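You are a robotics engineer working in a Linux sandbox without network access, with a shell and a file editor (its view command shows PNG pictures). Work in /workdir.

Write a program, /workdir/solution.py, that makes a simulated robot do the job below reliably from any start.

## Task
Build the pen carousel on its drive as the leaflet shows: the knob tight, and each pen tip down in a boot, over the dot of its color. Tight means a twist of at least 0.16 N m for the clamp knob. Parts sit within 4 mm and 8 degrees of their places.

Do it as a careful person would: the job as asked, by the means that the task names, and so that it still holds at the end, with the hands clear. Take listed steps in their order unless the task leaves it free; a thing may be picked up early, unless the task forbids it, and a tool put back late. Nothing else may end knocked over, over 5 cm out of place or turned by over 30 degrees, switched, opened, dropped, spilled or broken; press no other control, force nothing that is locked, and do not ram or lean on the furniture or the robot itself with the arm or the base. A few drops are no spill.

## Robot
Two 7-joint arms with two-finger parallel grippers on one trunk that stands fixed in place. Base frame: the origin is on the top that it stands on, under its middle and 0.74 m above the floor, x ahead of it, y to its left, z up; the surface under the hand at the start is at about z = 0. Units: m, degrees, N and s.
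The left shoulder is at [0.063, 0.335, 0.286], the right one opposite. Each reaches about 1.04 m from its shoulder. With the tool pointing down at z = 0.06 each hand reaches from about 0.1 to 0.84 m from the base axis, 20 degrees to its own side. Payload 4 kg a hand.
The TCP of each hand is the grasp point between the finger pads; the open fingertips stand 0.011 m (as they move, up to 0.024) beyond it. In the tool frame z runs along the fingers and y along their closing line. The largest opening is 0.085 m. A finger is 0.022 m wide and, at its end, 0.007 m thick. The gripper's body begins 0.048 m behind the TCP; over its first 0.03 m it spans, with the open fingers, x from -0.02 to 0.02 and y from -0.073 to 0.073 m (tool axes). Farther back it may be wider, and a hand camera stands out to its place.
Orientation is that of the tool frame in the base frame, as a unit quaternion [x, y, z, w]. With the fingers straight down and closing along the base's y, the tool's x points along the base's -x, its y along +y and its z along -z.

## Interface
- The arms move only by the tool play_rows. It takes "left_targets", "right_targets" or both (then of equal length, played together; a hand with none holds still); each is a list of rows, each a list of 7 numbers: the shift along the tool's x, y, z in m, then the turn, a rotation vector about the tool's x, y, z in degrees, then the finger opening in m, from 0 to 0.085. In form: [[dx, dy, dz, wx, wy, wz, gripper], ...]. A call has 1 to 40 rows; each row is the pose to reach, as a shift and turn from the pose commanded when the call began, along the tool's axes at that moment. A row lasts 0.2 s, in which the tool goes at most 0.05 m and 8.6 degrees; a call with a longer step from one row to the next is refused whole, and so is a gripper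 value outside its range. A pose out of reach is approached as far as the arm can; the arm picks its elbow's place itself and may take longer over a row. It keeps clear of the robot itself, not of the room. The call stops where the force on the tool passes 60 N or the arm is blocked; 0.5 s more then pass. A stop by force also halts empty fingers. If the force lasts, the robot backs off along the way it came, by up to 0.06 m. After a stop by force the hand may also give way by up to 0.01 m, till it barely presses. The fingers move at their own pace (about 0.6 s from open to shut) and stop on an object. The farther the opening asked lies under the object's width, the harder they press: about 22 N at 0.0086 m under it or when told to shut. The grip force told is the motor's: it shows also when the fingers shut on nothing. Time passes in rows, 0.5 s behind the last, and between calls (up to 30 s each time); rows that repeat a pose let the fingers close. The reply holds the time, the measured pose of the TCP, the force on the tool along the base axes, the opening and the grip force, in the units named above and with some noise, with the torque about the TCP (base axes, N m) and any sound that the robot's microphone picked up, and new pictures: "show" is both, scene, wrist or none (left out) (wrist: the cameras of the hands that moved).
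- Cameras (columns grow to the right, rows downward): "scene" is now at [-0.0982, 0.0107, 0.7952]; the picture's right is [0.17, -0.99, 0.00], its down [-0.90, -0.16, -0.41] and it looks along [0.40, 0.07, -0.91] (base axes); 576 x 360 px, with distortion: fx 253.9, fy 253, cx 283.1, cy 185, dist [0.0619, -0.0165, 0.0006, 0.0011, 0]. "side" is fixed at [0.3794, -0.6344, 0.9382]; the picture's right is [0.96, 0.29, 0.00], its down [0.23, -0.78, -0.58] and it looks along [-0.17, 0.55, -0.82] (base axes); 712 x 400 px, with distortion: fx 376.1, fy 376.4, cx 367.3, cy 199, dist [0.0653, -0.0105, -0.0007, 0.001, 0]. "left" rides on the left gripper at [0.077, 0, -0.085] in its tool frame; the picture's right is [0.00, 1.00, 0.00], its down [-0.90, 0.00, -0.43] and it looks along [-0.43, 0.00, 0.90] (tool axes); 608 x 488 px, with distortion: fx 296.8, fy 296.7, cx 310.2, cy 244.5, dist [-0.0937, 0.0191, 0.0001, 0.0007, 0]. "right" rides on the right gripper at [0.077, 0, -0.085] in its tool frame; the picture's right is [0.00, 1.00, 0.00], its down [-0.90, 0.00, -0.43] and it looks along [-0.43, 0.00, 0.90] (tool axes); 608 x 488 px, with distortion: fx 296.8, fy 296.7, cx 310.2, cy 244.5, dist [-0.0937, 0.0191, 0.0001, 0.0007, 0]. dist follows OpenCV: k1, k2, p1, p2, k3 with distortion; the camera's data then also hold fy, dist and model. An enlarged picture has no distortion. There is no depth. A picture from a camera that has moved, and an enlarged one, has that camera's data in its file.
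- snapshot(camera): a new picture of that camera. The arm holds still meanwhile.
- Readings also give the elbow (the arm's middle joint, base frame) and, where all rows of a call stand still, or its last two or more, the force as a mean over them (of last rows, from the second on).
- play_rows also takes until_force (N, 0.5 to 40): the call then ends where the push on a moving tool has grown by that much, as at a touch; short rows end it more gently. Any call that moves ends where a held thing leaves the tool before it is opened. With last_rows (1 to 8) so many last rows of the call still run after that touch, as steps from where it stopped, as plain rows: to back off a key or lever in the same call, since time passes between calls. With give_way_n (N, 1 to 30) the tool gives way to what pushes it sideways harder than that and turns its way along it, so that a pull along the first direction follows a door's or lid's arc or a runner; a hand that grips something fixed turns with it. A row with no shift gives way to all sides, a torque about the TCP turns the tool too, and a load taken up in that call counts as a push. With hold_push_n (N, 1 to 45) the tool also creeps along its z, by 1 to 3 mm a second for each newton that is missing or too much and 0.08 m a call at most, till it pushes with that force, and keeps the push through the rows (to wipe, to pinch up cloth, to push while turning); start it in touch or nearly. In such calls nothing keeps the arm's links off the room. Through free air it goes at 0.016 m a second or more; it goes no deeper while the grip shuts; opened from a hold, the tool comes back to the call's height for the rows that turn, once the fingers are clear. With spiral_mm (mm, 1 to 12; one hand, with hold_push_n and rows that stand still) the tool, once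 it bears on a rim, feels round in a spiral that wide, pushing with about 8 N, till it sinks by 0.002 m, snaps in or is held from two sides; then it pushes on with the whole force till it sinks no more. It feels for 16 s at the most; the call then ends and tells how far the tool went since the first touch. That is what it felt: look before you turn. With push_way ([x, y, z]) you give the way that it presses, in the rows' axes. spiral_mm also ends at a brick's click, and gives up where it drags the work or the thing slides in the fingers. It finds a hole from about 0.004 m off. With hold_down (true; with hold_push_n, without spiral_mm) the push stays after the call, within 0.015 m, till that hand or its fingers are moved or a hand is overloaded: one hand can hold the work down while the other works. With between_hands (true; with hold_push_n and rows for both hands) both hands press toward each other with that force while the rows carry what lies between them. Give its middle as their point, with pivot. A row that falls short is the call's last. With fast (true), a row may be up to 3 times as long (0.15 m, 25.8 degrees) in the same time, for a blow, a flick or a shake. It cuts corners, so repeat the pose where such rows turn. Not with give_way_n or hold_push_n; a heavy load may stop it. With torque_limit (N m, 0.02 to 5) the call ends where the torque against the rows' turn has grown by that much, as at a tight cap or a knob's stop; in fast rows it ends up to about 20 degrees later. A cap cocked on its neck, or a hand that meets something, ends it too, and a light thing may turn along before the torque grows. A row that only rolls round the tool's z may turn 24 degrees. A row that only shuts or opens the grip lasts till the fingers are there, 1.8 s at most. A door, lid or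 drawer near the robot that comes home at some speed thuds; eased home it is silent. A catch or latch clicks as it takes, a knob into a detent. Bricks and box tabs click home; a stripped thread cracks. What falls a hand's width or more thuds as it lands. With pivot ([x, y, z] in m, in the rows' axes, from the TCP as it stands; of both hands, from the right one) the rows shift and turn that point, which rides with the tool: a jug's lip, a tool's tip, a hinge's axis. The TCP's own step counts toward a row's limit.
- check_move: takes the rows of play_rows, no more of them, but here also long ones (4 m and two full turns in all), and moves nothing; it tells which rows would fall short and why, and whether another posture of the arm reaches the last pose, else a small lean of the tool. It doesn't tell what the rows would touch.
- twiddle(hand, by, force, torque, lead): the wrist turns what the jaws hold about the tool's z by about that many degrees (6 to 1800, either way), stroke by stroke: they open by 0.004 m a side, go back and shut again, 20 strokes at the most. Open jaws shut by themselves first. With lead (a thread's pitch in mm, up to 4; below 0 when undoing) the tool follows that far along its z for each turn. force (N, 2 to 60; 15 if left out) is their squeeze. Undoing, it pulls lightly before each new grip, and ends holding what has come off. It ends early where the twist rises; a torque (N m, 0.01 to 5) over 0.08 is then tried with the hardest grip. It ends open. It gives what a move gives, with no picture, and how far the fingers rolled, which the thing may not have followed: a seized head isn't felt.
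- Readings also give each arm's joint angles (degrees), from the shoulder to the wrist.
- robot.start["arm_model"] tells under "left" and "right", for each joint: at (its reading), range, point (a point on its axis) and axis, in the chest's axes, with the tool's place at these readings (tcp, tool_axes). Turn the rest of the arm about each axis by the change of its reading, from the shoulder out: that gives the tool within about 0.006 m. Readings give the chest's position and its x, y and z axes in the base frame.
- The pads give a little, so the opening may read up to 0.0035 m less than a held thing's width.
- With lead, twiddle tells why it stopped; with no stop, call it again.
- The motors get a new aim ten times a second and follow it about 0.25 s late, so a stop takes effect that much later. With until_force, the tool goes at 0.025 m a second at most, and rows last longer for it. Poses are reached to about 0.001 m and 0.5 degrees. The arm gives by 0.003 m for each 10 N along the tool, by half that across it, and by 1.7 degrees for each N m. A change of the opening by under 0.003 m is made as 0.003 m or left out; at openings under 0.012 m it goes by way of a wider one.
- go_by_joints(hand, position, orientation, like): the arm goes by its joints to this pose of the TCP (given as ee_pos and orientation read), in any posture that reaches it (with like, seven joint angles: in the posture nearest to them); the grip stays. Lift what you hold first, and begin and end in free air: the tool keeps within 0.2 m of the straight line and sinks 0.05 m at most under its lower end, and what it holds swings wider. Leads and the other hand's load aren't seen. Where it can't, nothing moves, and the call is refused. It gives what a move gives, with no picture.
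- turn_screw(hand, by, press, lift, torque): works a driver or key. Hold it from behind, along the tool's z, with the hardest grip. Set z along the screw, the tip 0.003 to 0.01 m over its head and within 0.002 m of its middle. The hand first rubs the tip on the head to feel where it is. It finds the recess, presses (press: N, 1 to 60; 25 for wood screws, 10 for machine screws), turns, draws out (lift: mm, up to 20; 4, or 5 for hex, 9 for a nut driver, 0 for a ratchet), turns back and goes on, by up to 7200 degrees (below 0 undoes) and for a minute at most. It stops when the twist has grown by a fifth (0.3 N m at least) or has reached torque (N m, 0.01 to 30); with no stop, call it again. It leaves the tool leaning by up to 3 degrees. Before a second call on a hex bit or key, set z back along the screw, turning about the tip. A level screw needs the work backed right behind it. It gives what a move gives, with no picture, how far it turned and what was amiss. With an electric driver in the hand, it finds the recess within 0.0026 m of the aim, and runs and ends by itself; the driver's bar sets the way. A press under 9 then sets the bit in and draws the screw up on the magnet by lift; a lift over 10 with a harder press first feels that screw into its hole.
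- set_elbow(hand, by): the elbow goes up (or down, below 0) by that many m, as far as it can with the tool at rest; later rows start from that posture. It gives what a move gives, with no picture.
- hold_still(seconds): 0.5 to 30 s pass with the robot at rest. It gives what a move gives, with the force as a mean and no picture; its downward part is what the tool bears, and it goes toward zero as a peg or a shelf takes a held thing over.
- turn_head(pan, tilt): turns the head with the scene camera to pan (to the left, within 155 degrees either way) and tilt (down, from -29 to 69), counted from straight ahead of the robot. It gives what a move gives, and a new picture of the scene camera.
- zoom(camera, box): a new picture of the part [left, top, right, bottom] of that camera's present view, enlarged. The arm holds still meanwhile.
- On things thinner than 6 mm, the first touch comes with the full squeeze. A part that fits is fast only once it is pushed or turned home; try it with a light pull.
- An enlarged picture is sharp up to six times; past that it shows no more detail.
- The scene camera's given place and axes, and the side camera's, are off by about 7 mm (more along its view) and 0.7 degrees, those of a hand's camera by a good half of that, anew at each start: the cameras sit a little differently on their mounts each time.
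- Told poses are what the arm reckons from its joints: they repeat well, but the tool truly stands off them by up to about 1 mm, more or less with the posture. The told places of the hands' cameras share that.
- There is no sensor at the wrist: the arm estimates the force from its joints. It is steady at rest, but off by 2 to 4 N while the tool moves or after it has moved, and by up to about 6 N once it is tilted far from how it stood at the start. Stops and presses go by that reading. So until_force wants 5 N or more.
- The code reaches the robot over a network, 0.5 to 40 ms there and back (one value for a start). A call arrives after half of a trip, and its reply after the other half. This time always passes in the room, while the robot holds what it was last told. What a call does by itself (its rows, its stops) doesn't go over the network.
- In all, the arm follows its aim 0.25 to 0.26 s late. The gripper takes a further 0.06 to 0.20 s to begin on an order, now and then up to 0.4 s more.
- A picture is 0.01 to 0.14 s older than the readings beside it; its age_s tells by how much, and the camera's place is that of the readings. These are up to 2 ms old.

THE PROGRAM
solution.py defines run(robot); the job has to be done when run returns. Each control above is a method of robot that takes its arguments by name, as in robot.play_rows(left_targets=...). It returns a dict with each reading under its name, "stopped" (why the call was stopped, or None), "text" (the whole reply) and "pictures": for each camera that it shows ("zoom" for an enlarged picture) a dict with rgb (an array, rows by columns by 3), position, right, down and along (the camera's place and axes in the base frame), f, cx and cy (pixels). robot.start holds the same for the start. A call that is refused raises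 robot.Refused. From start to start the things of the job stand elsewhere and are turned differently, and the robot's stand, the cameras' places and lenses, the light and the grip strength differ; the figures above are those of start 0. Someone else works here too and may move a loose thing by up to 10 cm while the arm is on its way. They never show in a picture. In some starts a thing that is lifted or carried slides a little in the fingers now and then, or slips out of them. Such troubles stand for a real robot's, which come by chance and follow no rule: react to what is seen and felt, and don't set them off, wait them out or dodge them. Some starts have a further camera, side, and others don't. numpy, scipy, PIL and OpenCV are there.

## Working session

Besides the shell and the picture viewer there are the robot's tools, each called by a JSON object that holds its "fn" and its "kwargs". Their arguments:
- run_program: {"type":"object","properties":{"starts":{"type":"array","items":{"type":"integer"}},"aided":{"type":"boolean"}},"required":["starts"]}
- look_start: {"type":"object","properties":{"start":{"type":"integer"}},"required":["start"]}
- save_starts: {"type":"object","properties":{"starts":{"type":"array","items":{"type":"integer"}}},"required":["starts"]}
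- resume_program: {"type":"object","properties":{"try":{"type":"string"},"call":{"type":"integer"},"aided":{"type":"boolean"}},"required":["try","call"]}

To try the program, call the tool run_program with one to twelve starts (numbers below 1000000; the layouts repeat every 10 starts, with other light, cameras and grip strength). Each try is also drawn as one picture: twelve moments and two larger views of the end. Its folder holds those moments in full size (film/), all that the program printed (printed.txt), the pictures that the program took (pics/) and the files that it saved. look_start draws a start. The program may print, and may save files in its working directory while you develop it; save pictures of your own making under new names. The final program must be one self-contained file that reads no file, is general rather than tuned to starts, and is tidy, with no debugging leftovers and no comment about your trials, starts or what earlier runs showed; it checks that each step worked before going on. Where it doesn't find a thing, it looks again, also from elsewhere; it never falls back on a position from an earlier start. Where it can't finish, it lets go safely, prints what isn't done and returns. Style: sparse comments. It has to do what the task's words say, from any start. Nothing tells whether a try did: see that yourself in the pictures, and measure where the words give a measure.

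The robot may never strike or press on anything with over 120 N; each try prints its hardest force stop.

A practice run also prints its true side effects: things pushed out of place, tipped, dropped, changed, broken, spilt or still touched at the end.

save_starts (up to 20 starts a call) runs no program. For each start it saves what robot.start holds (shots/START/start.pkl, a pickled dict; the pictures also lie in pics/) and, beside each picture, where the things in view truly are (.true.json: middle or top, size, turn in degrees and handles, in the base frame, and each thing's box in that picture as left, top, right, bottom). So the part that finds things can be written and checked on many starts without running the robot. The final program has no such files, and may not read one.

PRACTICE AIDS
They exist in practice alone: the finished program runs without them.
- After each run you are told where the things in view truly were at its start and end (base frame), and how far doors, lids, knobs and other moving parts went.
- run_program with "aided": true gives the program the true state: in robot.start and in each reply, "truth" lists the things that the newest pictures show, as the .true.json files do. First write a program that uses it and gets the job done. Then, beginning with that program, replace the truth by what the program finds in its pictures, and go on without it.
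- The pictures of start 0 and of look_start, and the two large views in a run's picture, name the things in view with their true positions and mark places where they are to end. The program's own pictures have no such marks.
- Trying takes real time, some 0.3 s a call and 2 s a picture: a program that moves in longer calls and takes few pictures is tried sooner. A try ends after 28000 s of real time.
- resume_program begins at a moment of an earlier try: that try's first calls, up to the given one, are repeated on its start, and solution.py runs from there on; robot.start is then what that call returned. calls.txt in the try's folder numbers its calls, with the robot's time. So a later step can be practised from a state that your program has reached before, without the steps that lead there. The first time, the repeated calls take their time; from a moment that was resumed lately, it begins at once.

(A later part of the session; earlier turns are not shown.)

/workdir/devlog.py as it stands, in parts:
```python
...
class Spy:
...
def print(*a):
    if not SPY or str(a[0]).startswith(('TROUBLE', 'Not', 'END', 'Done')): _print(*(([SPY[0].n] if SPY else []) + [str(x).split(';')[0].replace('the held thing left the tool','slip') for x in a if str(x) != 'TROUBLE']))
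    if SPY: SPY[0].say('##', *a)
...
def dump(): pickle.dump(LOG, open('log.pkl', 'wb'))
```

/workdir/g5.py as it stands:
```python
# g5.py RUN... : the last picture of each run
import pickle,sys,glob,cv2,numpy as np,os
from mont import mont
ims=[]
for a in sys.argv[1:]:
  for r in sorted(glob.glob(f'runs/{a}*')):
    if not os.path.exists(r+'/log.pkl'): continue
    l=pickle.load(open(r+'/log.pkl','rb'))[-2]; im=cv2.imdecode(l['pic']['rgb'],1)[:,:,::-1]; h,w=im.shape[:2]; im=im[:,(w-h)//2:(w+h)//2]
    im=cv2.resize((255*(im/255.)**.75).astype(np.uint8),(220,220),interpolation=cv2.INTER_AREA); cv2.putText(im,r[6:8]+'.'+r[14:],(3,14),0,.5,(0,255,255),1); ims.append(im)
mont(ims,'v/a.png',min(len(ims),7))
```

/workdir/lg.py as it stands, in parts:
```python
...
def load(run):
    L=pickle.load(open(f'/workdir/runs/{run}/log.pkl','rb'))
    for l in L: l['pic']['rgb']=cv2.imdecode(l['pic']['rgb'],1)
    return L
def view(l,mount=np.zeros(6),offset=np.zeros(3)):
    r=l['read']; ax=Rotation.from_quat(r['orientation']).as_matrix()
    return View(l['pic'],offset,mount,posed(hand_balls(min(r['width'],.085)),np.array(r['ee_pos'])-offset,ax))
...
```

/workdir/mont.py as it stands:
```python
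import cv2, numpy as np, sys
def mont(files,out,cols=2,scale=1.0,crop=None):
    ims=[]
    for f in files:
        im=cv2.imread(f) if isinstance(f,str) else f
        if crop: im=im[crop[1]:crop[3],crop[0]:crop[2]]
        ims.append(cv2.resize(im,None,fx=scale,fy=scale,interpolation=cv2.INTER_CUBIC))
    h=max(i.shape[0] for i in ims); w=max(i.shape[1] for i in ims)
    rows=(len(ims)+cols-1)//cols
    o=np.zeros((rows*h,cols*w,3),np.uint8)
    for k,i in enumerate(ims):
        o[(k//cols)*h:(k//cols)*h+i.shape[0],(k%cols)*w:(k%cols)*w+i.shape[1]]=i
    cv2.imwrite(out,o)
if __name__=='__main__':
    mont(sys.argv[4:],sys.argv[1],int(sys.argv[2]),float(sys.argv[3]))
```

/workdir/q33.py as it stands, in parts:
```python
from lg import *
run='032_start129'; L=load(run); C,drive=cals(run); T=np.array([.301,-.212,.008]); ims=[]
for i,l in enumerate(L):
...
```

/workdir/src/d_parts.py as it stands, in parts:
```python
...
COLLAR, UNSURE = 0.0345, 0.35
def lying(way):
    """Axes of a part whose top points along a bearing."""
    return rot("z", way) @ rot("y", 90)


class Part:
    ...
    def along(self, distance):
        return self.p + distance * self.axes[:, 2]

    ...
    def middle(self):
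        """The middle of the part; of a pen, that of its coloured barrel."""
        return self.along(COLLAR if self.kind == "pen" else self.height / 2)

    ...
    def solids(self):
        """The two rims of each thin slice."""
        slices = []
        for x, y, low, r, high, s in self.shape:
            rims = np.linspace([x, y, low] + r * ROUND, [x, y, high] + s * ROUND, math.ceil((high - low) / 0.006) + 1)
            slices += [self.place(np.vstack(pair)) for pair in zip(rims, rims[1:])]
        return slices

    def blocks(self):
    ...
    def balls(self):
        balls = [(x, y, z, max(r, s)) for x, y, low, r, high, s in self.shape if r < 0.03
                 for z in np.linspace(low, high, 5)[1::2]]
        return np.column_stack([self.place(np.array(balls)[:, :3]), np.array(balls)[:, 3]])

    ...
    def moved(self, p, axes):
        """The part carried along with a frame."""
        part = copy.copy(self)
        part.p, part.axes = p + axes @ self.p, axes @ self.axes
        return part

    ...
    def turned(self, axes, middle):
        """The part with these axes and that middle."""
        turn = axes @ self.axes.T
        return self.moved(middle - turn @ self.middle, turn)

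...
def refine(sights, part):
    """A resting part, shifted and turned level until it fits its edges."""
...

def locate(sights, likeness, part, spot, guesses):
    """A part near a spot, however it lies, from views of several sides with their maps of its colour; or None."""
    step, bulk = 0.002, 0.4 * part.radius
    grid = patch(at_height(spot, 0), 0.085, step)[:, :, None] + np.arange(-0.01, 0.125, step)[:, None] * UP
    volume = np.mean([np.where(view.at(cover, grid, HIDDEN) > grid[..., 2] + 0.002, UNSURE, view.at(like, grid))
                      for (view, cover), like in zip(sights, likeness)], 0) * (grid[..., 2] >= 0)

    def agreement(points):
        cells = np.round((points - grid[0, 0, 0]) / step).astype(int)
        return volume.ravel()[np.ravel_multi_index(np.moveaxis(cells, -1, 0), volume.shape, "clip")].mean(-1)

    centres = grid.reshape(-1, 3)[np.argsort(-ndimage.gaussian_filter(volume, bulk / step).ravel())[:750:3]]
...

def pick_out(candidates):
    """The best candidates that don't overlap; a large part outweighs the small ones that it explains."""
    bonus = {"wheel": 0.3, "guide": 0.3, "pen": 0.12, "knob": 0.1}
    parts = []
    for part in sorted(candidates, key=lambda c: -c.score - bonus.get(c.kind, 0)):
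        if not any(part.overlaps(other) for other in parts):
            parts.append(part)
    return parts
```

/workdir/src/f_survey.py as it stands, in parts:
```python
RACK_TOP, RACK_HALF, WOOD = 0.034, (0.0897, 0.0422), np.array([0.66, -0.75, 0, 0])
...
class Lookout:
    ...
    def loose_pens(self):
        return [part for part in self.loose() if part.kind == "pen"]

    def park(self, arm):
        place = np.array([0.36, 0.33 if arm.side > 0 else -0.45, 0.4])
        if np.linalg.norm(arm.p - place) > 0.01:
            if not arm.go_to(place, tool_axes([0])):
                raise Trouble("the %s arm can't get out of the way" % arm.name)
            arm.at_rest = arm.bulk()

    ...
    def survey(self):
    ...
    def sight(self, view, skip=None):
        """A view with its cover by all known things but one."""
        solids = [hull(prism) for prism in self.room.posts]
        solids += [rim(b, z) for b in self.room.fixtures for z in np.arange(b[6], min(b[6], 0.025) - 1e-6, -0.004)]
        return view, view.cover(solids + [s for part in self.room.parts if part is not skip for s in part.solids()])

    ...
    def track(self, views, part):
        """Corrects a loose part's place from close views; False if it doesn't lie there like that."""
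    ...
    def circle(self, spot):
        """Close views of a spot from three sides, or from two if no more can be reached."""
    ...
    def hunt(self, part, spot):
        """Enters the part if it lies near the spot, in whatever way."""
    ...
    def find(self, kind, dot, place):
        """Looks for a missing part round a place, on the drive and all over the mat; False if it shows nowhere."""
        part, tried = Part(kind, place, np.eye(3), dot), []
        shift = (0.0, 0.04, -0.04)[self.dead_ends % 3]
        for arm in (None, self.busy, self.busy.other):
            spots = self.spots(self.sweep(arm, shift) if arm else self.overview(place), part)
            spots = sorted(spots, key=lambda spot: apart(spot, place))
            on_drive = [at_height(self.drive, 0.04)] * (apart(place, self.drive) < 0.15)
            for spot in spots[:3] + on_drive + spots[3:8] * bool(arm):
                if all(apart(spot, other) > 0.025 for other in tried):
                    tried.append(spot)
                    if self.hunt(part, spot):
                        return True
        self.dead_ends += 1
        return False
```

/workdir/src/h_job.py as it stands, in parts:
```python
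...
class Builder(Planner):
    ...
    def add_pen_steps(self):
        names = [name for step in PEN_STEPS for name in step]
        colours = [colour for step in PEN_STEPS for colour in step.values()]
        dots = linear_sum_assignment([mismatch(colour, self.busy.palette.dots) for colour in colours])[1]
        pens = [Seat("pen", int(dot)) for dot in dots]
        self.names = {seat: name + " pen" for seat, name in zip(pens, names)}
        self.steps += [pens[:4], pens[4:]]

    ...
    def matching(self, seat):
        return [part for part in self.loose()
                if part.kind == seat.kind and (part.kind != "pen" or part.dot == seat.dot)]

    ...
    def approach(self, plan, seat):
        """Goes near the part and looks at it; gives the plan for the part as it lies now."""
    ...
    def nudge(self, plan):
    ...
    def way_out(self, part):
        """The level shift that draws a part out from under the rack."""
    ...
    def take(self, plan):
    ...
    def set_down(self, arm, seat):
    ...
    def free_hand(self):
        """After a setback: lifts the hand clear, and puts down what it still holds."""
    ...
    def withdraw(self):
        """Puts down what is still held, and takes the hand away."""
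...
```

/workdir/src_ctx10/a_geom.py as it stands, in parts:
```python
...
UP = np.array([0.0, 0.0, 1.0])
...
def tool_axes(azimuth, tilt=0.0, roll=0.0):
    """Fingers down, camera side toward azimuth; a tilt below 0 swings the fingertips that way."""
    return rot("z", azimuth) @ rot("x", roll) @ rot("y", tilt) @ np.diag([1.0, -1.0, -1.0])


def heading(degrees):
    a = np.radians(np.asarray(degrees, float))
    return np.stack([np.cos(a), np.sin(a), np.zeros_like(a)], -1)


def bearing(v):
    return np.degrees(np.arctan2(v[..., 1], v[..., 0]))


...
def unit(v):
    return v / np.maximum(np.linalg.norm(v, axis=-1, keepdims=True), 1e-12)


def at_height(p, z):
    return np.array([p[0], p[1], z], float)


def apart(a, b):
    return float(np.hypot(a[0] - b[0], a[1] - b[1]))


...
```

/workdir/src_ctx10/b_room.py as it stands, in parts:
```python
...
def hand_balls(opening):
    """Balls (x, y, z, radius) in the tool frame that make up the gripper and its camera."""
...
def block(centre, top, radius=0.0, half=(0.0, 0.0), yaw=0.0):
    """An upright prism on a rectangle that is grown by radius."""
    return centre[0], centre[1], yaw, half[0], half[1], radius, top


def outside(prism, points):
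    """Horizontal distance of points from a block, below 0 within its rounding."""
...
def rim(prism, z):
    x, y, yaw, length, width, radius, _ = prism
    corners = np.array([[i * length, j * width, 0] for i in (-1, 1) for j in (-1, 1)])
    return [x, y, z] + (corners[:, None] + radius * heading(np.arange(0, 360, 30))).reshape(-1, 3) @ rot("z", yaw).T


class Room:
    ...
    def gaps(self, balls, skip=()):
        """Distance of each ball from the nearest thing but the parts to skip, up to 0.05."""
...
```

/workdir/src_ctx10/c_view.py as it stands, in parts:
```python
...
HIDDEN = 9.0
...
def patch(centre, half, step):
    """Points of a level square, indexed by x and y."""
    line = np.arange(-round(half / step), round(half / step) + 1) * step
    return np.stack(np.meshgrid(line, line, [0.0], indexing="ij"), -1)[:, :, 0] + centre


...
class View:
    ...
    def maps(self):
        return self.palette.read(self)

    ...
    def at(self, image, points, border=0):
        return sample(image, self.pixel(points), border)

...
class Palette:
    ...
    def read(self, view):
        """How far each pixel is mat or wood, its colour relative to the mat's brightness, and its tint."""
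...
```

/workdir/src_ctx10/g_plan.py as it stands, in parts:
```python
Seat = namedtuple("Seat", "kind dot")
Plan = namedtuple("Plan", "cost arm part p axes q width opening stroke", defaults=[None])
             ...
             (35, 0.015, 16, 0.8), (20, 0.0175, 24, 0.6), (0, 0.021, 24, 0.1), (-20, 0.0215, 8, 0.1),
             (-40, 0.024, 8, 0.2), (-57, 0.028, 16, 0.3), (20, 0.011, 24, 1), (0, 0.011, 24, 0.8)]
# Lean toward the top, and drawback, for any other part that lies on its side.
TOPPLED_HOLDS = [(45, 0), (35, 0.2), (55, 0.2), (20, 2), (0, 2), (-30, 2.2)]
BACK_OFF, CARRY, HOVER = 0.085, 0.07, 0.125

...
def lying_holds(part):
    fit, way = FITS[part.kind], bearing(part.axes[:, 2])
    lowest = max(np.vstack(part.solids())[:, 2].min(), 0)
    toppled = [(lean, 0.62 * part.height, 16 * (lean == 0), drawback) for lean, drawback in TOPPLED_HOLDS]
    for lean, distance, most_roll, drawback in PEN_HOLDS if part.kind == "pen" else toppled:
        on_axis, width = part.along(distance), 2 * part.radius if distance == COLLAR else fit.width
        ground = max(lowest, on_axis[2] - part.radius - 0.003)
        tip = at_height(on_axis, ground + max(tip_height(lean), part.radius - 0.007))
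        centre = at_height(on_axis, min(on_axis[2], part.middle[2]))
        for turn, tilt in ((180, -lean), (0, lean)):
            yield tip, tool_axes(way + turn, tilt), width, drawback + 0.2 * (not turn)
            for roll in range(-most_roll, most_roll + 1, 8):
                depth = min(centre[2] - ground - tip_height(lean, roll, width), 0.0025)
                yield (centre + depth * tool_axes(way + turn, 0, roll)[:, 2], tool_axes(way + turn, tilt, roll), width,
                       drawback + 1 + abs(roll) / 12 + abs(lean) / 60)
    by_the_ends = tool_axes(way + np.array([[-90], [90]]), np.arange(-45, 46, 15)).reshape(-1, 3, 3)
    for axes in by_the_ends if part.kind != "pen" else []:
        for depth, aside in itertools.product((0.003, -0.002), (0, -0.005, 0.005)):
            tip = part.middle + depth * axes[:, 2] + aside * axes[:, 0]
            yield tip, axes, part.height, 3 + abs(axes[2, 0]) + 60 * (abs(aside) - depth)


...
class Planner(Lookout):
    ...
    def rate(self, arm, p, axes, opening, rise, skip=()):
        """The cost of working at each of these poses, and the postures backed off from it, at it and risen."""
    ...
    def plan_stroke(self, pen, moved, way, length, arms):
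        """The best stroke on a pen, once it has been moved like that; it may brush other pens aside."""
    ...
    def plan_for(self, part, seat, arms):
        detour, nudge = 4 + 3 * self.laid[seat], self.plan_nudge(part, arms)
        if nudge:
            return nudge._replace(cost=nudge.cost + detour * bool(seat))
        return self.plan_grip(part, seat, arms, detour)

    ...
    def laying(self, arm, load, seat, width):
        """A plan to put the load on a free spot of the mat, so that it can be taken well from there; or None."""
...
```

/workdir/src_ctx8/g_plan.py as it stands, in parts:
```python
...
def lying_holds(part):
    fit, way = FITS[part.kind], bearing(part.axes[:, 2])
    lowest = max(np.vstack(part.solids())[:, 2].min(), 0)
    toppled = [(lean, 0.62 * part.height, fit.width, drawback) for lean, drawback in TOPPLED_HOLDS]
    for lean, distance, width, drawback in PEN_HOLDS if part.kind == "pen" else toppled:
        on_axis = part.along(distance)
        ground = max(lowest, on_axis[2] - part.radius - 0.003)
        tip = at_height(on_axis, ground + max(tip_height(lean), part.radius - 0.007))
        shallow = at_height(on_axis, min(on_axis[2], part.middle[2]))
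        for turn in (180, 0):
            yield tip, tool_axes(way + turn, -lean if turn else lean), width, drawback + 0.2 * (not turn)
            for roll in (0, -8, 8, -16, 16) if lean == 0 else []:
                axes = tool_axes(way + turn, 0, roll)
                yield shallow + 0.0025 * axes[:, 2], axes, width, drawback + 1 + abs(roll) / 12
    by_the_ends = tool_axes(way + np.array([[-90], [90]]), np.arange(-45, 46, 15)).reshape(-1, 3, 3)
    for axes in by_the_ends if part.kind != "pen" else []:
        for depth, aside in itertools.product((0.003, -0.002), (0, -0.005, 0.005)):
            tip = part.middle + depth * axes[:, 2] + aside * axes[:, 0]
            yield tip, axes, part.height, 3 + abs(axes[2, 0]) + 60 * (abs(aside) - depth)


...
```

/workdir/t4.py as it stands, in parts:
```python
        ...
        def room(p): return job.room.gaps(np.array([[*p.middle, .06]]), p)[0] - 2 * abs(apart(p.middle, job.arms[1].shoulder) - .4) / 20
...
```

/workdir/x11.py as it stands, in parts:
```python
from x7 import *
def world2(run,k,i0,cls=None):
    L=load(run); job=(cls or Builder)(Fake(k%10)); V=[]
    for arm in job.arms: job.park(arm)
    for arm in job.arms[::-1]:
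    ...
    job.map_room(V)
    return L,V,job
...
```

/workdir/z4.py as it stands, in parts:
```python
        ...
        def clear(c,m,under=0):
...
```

View /workdir/v/a.png

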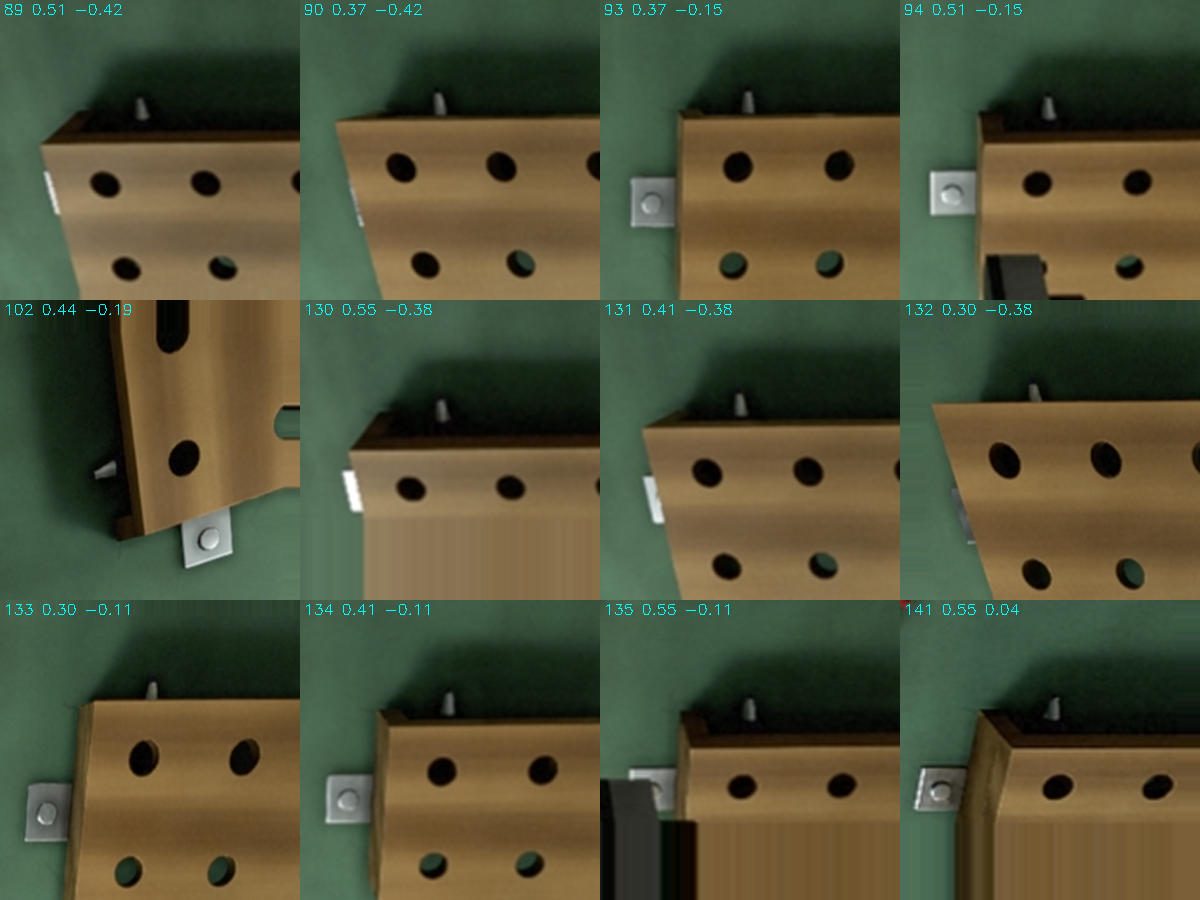

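```bash
cd /workdir && python3 g5.py 032; grep -h "   nib" runs/032_start1{28,31,32,33}/trace.txt | awk '{printf "%s ",$3}'; echo; grep -n "locate" runs/032_start1{28,32}/trace.txt | cut -c1-170
```

```text
1.32 1.07 0.72 1.08 1.36 1.37 0.61 1.29 -0.46 1.09 1.25 0.64 0.90 0.66 1.50 0.74 0.59 1.47 0.58 1.04 1.44 0.70 0.60 1.36 0.96 0.88 0.62 1.39 1.56 0.85 0.49 0.89 0.93 0.75 0.94 0.67 0.96 0.89 0.87 0.55 1.26 0.81 0.90 -0.39 0.89 0.79 1.03 0.72 0.92 1.55 0.69 0.69 0.97 1.42 1.01 0.80 0.53 0.99 1.05 1.11 0.78 1.31 0.66 1.51 
runs/032_start128/trace.txt:175:##    locate boot [0.3615 0.1393 0.0098] [-0.02 -0.    1.  ] support 0.96 colour 1.00 open 1.77
runs/032_start128/trace.txt:693:##    locate pen [ 0.363  -0.0274  0.0218] [-0.27  0.4   0.88] support 0.48 colour 0.40 open -1.64
runs/032_start128/trace.txt:701:##    locate pen [ 0.2855 -0.1035  0.0767] [ 0.01  0.   -1.  ] support 0.89 colour 0.66 open 1.12
runs/032_start132/trace.txt:874:##    locate pen [ 0.2375 -0.0439  0.0767] [ 0.01 -0.01 -1.  ] support 0.92 colour 0.69 open 1.25
```

View /workdir/v/a.png

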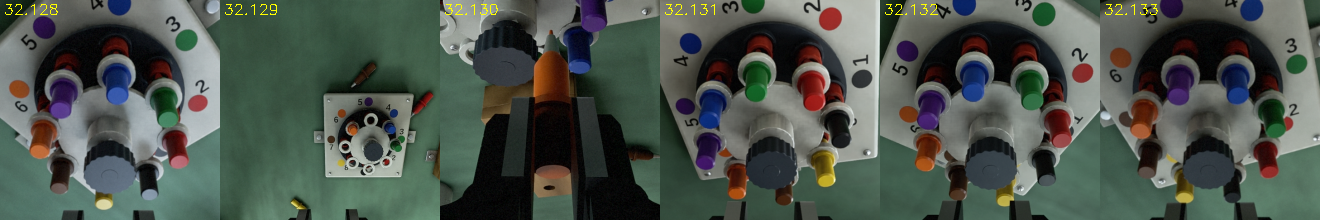

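```bash
cd /workdir && sed -n 1,125p src/c_view.py; cat x7.py | head -40
```

```text
DRIVE_TOP, DOT_RING, DOT_RADIUS = 0.0263, 0.067, 0.0075
HIDDEN = 9.0
Maps = namedtuple("Maps", "mat wood relative tint")


def patch(centre, half, step):
    """Points of a level square, indexed by x and y."""
    line = np.arange(-round(half / step), round(half / step) + 1) * step
    return np.stack(np.meshgrid(line, line, [0.0], indexing="ij"), -1)[:, :, 0] + centre


def sample(image, pixels, border=0):
    flat = np.asarray(pixels, np.float32).reshape(-1, pixels.shape[-2], 2)
    values = cv2.remap(image, flat, None, cv2.INTER_LINEAR, borderValue=(border,) * 4)
    return values.reshape(pixels.shape[:-1] + image.shape[2:])


class View:
    """An enlarged picture of a hand camera; mount corrects the told place of the camera."""

    def __init__(self, picture, offset, mount, hand, palette=None):
        self.raw, self.palette = np.asarray(picture["rgb"]), palette
        told = np.array([picture[key] for key in ("right", "down", "along")]).T
        self.told = picture["position"] - offset, Rotation.from_matrix(told).as_matrix()
        self.focal, self.middle = picture["f"], np.array([picture["cx"], picture["cy"]])
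        self.size, self.hand = np.array(self.raw.shape[1::-1]), hand
        self.correct(mount)

    @property
    def rgb(self):
        return self.raw.astype(np.float32)

    @property
    @functools.lru_cache(3)
    def soft(self):
        """The smoothed picture, in units of its grain."""
        soft = cv2.GaussianBlur(np.sqrt(self.rgb + 6), (0, 0), 1.0)
        return soft / max(float(np.median(np.linalg.norm(soft[2:] - soft[:-2], axis=-1))), 0.04)

    @property
    @functools.lru_cache(3)
    def maps(self):
        return self.palette.read(self)

    def correct(self, mount):
        place, axes = self.told
        self.place, self.axes = place + axes @ mount[:3], axes @ Rotation.from_rotvec(mount[3:]).as_matrix()

    def depth(self, points):
        return np.maximum((points - self.place) @ self.axes[:, 2], 1e-3)

    def pixel(self, points):
        return (points - self.place) @ self.axes[:, :2] * (self.focal / self.depth(points))[..., None] + self.middle

    def ground(self, pixels, z):
        rays = (np.asarray(pixels) - self.middle) / self.focal @ self.axes[:, :2].T + self.axes[:, 2]
        return self.place + rays * ((z - self.place[2]) / np.minimum(rays[..., 2:], -0.05))

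    def across(self, point):
        """The two directions in which a shift of that point shows."""
        ray = unit(point - self.place)
        side = unit(np.cross(self.axes[:, 1], ray))
        return np.array([side, np.cross(ray, side)])

    def at(self, image, points, border=0):
        return sample(image, self.pixel(points), border)

    def cover(self, solids=()):
        """For each pixel the top of the hand or of the highest of these convex sets of points there, else -1."""
        tops = np.full(self.raw.shape[:2], -1, np.float32)
        for points in sorted(solids, key=lambda points: points[:, 2].max()):
            points = points[self.depth(points) > 0.03]
            if len(points) > 2:
                outline = cv2.convexHull(np.round(np.clip(self.pixel(points), -1e4, 1e4)).astype(np.int32))
                cv2.fillConvexPoly(tops, outline, float(points[:, 2].max()))
        balls = self.hand[self.depth(self.hand[:, :3]) > 0.08]
        for pixel, radius in zip(self.pixel(balls[:, :3]), (balls[:, 3] + 0.0015) / self.depth(balls[:, :3])):
            cv2.circle(tops, tuple(np.round(pixel).astype(int).tolist()), int(radius * self.focal), HIDDEN, -1)
        return tops


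def dot_places(drive):
    """The dots of a drive at (x, y, z, yaw)."""
    return drive[:3] + DOT_RING * heading(drive[3] + 45 * np.arange(8))


def spot_drive(view):
    """The likeliest ring of eight dots on a white plate, and how clear it is."""
    step = 0.0015
    points = patch(view.ground(view.size / 2, DRIVE_TOP), min(0.24, 110 / view.focal), step)
    pale = view.at(view.rgb.min(2), points)
    radius = np.linalg.norm(patch(0, 0.012, step), axis=-1)
    core, rim = [cv2.filter2D(pale, -1, (k / k.sum()).astype(np.float32))
                 for k in (radius < 0.0055, (radius > 0.0085) & (radius < 0.0115))]
    dot = np.clip((rim - core) / (rim + 20), 0, 0.5)
    best = (0.0, None)
    for yaw in np.arange(-22.5, 22.5, 2.5):
        shifts = np.round(DOT_RING / step * heading(yaw + 45 * np.arange(8))[:, :2]).astype(int)
        score = np.sort([np.roll(dot, tuple(-s), (0, 1)) for s in shifts], 0)[:3].mean(0)
        cell = np.unravel_index(score.argmax(), score.shape)
        if score[cell] > best[0]:
            best = float(score[cell]), np.append(points[cell], yaw)
    return best


def find_dots(view, drive):
    """Number, pixel, colour and the plate's colour for each dot that shows whole."""
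    found = []
    for k, place in enumerate(dot_places(drive)):
        points = patch(place, 0.016, 0.00025)
        rgb = view.at(view.rgb, points)
        pale = cv2.GaussianBlur(rgb.min(2), (0, 0), 1.5)
        white, dark = np.percentile(pale, 70), np.median(pale[52:77, 52:77])
        labels = ndimage.label(pale < (white + dark) / 2)[0]
        inside = labels == labels[64, 64]
        if not labels[64, 64] or dark > 0.75 * white:
            continue
        middle = points[inside].mean(0)
        radius = np.linalg.norm(points - middle, axis=-1)
        size = math.sqrt(inside.sum() / math.pi) * 0.00025
        if abs(size - DOT_RADIUS) < 0.0007 and radius[inside].max() < size + 0.0007:
            plate = np.median(rgb[(radius > 0.009) & (radius < 0.011)], 0)
            found.append((k, view.pixel(middle), np.median(rgb[radius < 0.005], 0), plate))
from lg import *
from sim import Fake
from x3 import mosaic
def world(run,k,cls=None):
    L=load(run); job=(cls or Lookout)(Fake(k%10)); V=[]
    for arm in job.arms: job.park(arm)
    for arm in job.arms[::-1]:
        W=[view(l) for l in L[:18] if l['hand']==arm.name]
        rough=job.drive if job.drive is not None else max(map(spot_drive,W[:6]),key=lambda t:t[0])[1]
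        assert job.adjust(arm,W[:6],W[6:],rough); V+=W[:6]
    job.map_room(V)
    return L,V,job
def picture(job,V):
    im=bgr(mosaic(V,x0=-.1),.8); px=lambda s:(np.c_[.44-s[:,1],.6-s[:,0]]/.0012).astype(np.int32)
    for p in job.room.parts:
        for s in p.solids(): cv2.polylines(im,[cv2.convexHull(px(s))],True,(0,255,255))
        cv2.putText(im,'%s %.2f'%(p.kind[:2] if p.dot is None else 'pu or br ye bk re gr bl'.split()[p.dot],p.score),(int((.44-p.p[1])/.0012)+12,int((.6-p.p[0])/.0012)),0,.4,(255,255,255))
    for b in job.room.fixtures+job.room.posts: cv2.polylines(im,[cv2.convexHull(px(rim(b,0)))],True,(255,0,255))
    for u in px(GRID[job.room.to_unknown==0][::3]): cv2.circle(im,tuple(u.tolist()),1,(0,0,255),-1)
    return im
if __name__=='__main__':
    ims=[]
    for k in map(int,sys.argv[1:]):
        t=time.time(); L,V,job=world(f'012_start{k}',k); P=job.room.parts
        print(k,round(time.time()-t),round(job.room.wall,2),round(job.flats),{n:sum(p.kind==n for p in P) for n in SHAPES},' '.join('%d:%.2f/%.2f'%(p.dot,p.unlike[p.dot],np.delete(p.unlike,p.dot).min()) for p in sorted((p for p in P if p.kind=='pen'),key=lambda p:p.dot)))
        if k==30: print(job.arms[0].palette.dots)
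        ims.append(picture(job,V))
        r=job.room; pickle.dump(dict(fixtures=r.fixtures,wall=r.wall,to_unknown=r.to_unknown,drive=job.drive,flats=job.flats,dots=job.arms[0].palette.dots,parts=[(p.kind,p.p,p.axes,p.dot) for p in P]),open(f'v/room{k%10}.pkl','wb'))
    mont(ims[:4],'v/a.png',2)
```

```bash
cd /workdir && sed -n 150,205p src/c_view.py
```

```text
        for view in views:
            view.correct(x[3:])
    return pose(x), x[3:], [dot for _, found in dots for dot in found], float(np.sqrt(np.mean(fit.fun ** 2)))


def chroma(rgb):
    """Log colour ratios as complex numbers: the angle is the hue."""
    red, green, blue = np.moveaxis(np.log(rgb + 3), -1, 0)
    return red - green + 1j * (blue - green)


def ramp(value, start, end):
    return np.clip((value - start) / (end - start), 0, 1).astype(np.float32)


def mismatch(colour, others):
    """How unlike a colour is to each of the others, all relative to the mat's brightness."""
    a, b = chroma(60 * np.asarray(colour)), chroma(60 * np.asarray(others))
    hue = np.abs(np.angle(a / (b + 1e-6))) * np.minimum(np.minimum(np.abs(a), np.abs(b)), 1)
    strength = np.log((np.ptp(colour) + 0.1) / (np.ptp(others, axis=-1) + 0.1))
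    vivid = ramp(np.abs(a), 0.25, 0.6) - ramp(np.abs(b), 0.25, 0.6)
    return np.sqrt((1.5 * hue) ** 2 + (0.5 * strength) ** 2 + (0.8 * vivid) ** 2)


def tint_of(tone, brightness):
    """A unit vector of the hue's cosine and sine, darkness and paleness."""
    vivid, pale = ramp(np.abs(tone + 0.05 - 0.13j), 0.33, 0.6), ramp(brightness, 0.85, 1.35)
    hue = np.angle(tone)
    return unit(np.stack([vivid * np.cos(hue), vivid * np.sin(hue), (1 - vivid) * (1 - pale), (1 - vivid) * pale], -1))


class Palette:
    """How one camera shows the drive's plate, its dots and the mat."""

    def __init__(self, survey, dots):
        plate = np.median([dot[3] / dot[3].mean() for dot in dots if dot[3].max() < 250] or [np.ones(3)], 0)
        self.balance = (1 / plate).astype(np.float32)
        pixels = chroma(np.array([view.raw[::8, ::8] for view in survey]) * self.balance)
        self.mat = complex(np.median(pixels.real), np.median(pixels.imag))
        self.dots = 2.6 * np.array([np.median([dot[2] / dot[3] for dot in dots if dot[0] == k], 0) for k in range(8)])

    def read(self, view):
        """How far each pixel is mat or wood, its colour relative to the mat's brightness, and its tint."""
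        rgb = cv2.GaussianBlur(view.rgb, (0, 0), max(0.8, view.focal / 900)) * self.balance
        tone = chroma(rgb)
        along = tone / self.mat
        plain = (np.abs(along.real - 1) < 0.6) & (np.abs(along.imag) < 0.3)
        small = cv2.resize(np.dstack([plain, plain * along.real, plain * rgb.mean(2)]).astype(np.float32), (38, 30),
                           interpolation=cv2.INTER_AREA)
        small = cv2.GaussianBlur(small, (0, 0), view.focal / 300) + 0.02 * small.mean((0, 1)) + [1e-5, 1e-5, 8e-4]
        local = cv2.resize(small[..., 1:] / small[..., :1], rgb.shape[1::-1])
        level = along.real / local[..., 0]
        mat = ramp(level, 0.3, 0.65) * ramp(level, 2.0, 1.55) * ramp(np.abs(along.imag), 0.7, 0.35)
        wood = ramp(np.cos(np.angle(tone) + 0.85), 0.7, 0.85) * ramp(np.abs(tone), 0.15, 0.25)
        relative = (rgb / local[..., 1:]).astype(np.float32)
        return Maps(mat, wood, relative, (tint_of(tone, relative.mean(2)) * (1 - mat)[..., None]).astype(np.float32))
```

```bash
cd /workdir && cat > q34.py <<'E'
from x11 import *
run='032_start129'; L,V,job=world2(run,129,0); T=np.array([.315,-.212,.008]); ims=[]
print(job.room.rack)
for i in (89,93,94,102):
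    l=L[i]; arm=job.arms[l['hand']=='right']; v=view(l,arm.mount,arm.offset); v.palette=arm.palette
    job.room.parts=[]; _,cover=job.sight(v)
    P=patch(T,.06,.0004)[::-1,::-1]
    a=v.at(bgr(l,.6),P); m=v.at(v.maps.mat,P); c=v.at(cover,P,HIDDEN)<0
    b=np.dstack([m*255,m*255,m*255]).astype(np.uint8); b[~c]=b[~c]//2+(0,0,100)
    ims.append(np.vstack([a,b]))
cv2.imwrite('v/a.png',np.hstack(ims))
E
python3 q34.py
```

```text
cal right [ 0.3163 -0.0238  0.0263  0.0318] [-0.0001 -0.0015 -0.     -0.0044  0.0021  0.0107] 40 0.08
cal left [ 0.3168 -0.025   0.0263 -0.0085] [ 0.0043  0.0007  0.0014 -0.0021  0.0019  0.0031] 40 0.1
(np.float64(0.27591988733641165), np.float64(-0.26962092826121986), np.float64(89.98048106513703), 0.0897, 0.0422, 0, 0.034)
```

View /workdir/v/a.png

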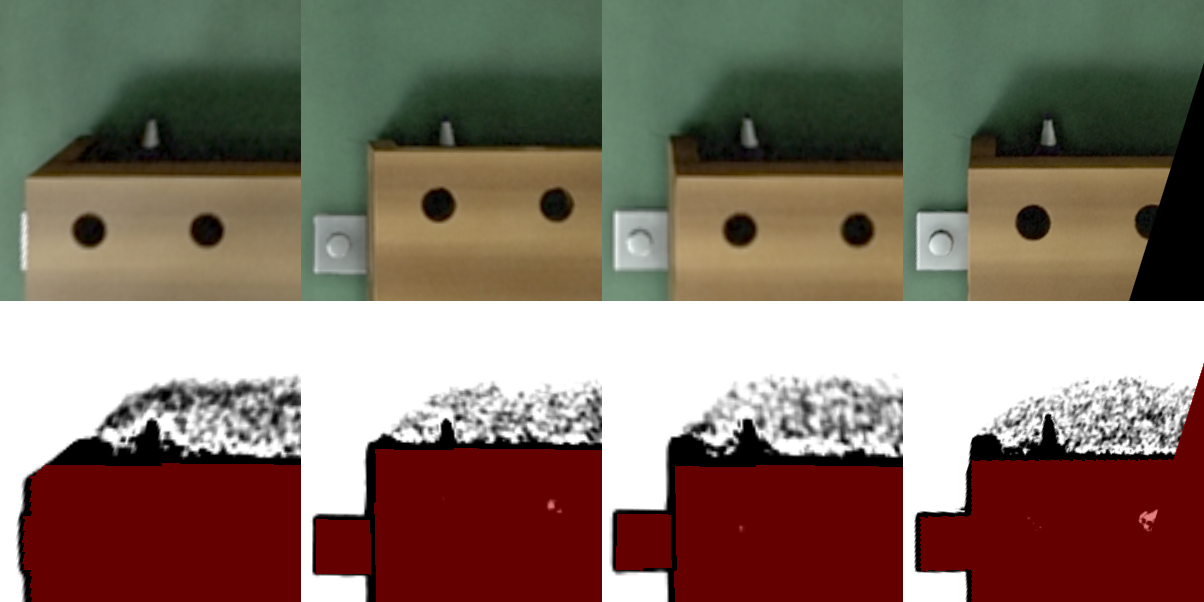

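```bash
cd /workdir && python3 - <<'E'
def sub(f,a,b):
    s=open(f).read(); assert s.count(a)==1,(f,a,s.count(a)); open(f,'w').write(s.replace(a,b))
sub('src/d_parts.py','''def pick_out(candidates):''','''def sticking_out(sights, pen, rack, spot):
    """A pen of which only an end shows from under the rack near a spot, or None."""
    points, offsets = patch(at_height(spot, pen.radius), 0.09, 0.001), patch(0, 0.036, 0.001)
    solid = np.mean([(view.at(cover, points, HIDDEN) < 0) * (0.35 - view.at(view.maps.mat, points))
                     for view, cover in sights], 0) * (outside(rack, points) > 0.003)
    guesses = []
    for way in range(0, 360, 8):
        guess = pen.turned(lying(way), np.zeros(3))
        outline = np.any([outside(prism, offsets) <= 0 for prism in guess.blocks()], 0)
        area = cv2.filter2D(solid, -1, outline.astype(np.float32)) * (outside(rack, points) < 0.01)
        guesses.append(guess.moved(points[np.unravel_index(area.argmax(), area.shape)], np.eye(3)))
        guesses[-1].score = area.max()
    fits = [refine(sights, guess) for guess in sorted(guesses, key=lambda g: -g.score)[:16] if guess.score > 2]
    print("   sticking", *["%s %d %.0f %.2f;" % (f.middle[:2], bearing(f.axes[:, 2]), f.score, f.support) for f in sorted(fits, key=lambda f: -f.support)[:3]])  # DEV
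    return max((fit for fit in fits if fit.support > 0.7), key=lambda fit: fit.support, default=None)


def pick_out(candidates):''')
sub('src/f_survey.py','''part, spot, guesses)
''','''part, spot, guesses)
        if sights and not found and part.kind == "pen" and self.room.rack and outside(self.room.rack, spot) < 0.03:
            found = sticking_out(sights, part, self.room.rack, spot)
''')
sub('src/f_survey.py','''round a place, on the drive and all over the mat; False if it shows nowhere."""
        part, tried = Part(kind, place, np.eye(3), dot), []
''','''round a place, on the drive, all over the mat and along the rack."""
        part, tried, rack = Part(kind, place, np.eye(3), dot), [], self.room.rack
''')
sub('src/f_survey.py','''                    if self.hunt(part, spot):
                        return True
        self.dead_ends += 1
        return False
''','''                    if self.hunt(part, spot):
                        return
        edge = rim(block(rack, 0, 0, (0.04, RACK_HALF[1] + 0.005), rack[2]), 0.008)[::12] if rack else []
        if not any(self.hunt(part, spot) for spot in sorted(edge, key=lambda spot: apart(spot, place))):
            self.dead_ends += 1
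''')
sub('src/g_plan.py','''(20, 0.011, 24, 1), (0, 0.011, 24, 0.8)]
''','''(20, 0.011, 24, 1), (0, 0.011, 24, 0.8),
             (0, 0, 0, 5), (0, -0.003, 0, 6), (0, 0.062, 0, 5)]
''')
sub('src/g_plan.py','''        on_axis, width = part.along(distance), 2 * part.radius if distance == COLLAR else fit.width
''','''        on_axis = part.along(distance)
        width = 2 * part.radius if distance == COLLAR else fit.width if distance > 0 else NIB_WIDTH
''')
sub('src/g_plan.py','''BACK_OFF, CARRY, HOVER = 0.085, 0.07, 0.125''','''BACK_OFF, CARRY, HOVER, NIB_WIDTH = 0.085, 0.07, 0.125, 0.0055''')
E
grep -n "self.find(\|\.find(" src/*.py
cat > t9.py <<'E'
def rack_spot(job,arm,rng,goal):
    r=job.room; load=arm.load; tilts=np.arange(-60,61); rise=(tool_axes(0,tilts)@load.axes[:,2])[:,2]
    tilt=tilts[(np.abs(rise)+np.abs(tilts)/300).argmin()]; hand=hand_balls(arm.width+.004); f0=tool_axes(0,tilt); own=bearing(f0@load.axes[:,2])
    height=max(0.0007-(np.vstack(load.solids())@f0[2]).min(),(1.25*hand[:,3]-hand[:,:3]@f0[2]).max())
    for _ in range(300):
        side=r.rack[2]+rng.choice([90,-90]); out=side+rng.uniform(-35,35); nib=rng.uniform()<.6
        mouth=at_height(r.rack,0)+RACK_HALF[1]*heading(side)+rng.uniform(-.045,.045)*heading(r.rack[2]); gap=rng.uniform(.008,.03)
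        f=tool_axes([out+180*nib-own],tilt); c=mouth+(gap+(.0205 if nib else .0345))*heading(out)
        p=(c-f@load.middle)*[1,1,0]+height*UP; laid=load.moved(p[0],f[0])
        if r.gaps(laid.balls()).min()<.001: continue
        cost,q=job.rate(arm,p,f,arm.width+.006,CARRY); left=rng.uniform(.007,.028)
        if cost[0]<3.5 and job.plan_stroke(laid,laid,-heading(out),gap+.055-left,job.arms):
            goal[:]=nib,side,left; return Plan(cost[0],arm,laid,p[0],f[0],q[0],arm.width,arm.width+.006)
def run(robot):
    robot = Spy(robot); job=Builder(robot); rng=np.random.default_rng(int(robot.start['pictures']['scene']['rgb'].sum()))
    try:
        for arm in job.arms: job.park(arm)
        job.survey(); job.add_pen_steps(); r=job.room; n=0
        for pen in job.loose_pens():
            goal=[]
            try:
                job.free_hand(); job.lost.clear(); plan=job.plan_for(pen,None,job.arms)
                if not plan or plan.cost>3 or pen not in r.parts or n>=5: continue
                job.laying=lambda arm,*a:rack_spot(job,arm,rng,goal) or Builder.laying(job,arm,*a)
                plan=job.approach(plan,None); job.take(plan); job.set_down(plan.arm,None); pen=r.parts[-1]; del job.laying
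                if not goal: continue
                nib,side,left=goal
                def push(pen,arms):
                    way=unit(pen.axes[:,2]*[1,1,0])*(1 if nib else -1); end=pen.along(0 if nib else .055)
                    return job.plan_stroke(pen,pen,way,((end-at_height(r.rack,0))@heading(side)-RACK_HALF[1]-left)/abs(way@heading(side)),arms)
                job.plan_nudge=push; plan=job.approach(push(pen,job.arms),None); del job.plan_nudge
                if plan.stroke is None: continue
                job.nudge(plan); n+=1
            except Exception as e:
                print('scramble',e); job.__dict__.pop('laying',0); job.__dict__.pop('plan_nudge',0); continue
            if pen in r.parts: r.parts.remove(pen)
            job.lost.clear(); print('TRIAL',pen.dot,'nib' if nib else 'cap','%.0f'%(left*1000),pen.middle,round(bearing(pen.axes[:,2]))); res='fail'
            job.lost.append(('pen',pen.dot,pen.middle)); job.dead_ends=0
            for k in range(4):
                try:
                    job.free_hand()
                    while job.lost: job.find(*job.lost[0]); del job.lost[0]
                    q=job.matching(Seat('pen',pen.dot))
                    if not q: res='unseen'; break
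                    if not job.way_out(q[0]).any() and job.track(job.circle(q[0].middle),q[0]) and not job.way_out(q[0]).any(): res='ok %d'%k; break
                    plan=job.plan_for(q[0],None,job.arms)
                    if not plan: res='noplan'; break
                    plan=job.approach(plan,None)
                    if plan.stroke is not None: job.nudge(plan)
                    else: job.take(plan); job.set_down(plan.arm,None)
                except Exception as e: print('trouble',e if isinstance(e,Trouble) else __import__("traceback").format_exc()[-600:])
            print('END',pen.dot,'nib' if nib else 'cap','%.0f'%(left*1000),res)
        job.withdraw()
    finally: dump()
E
./mk.sh t9.py
```

```text
src/h_job.py:328:            self.find(*self.lost[0])
```

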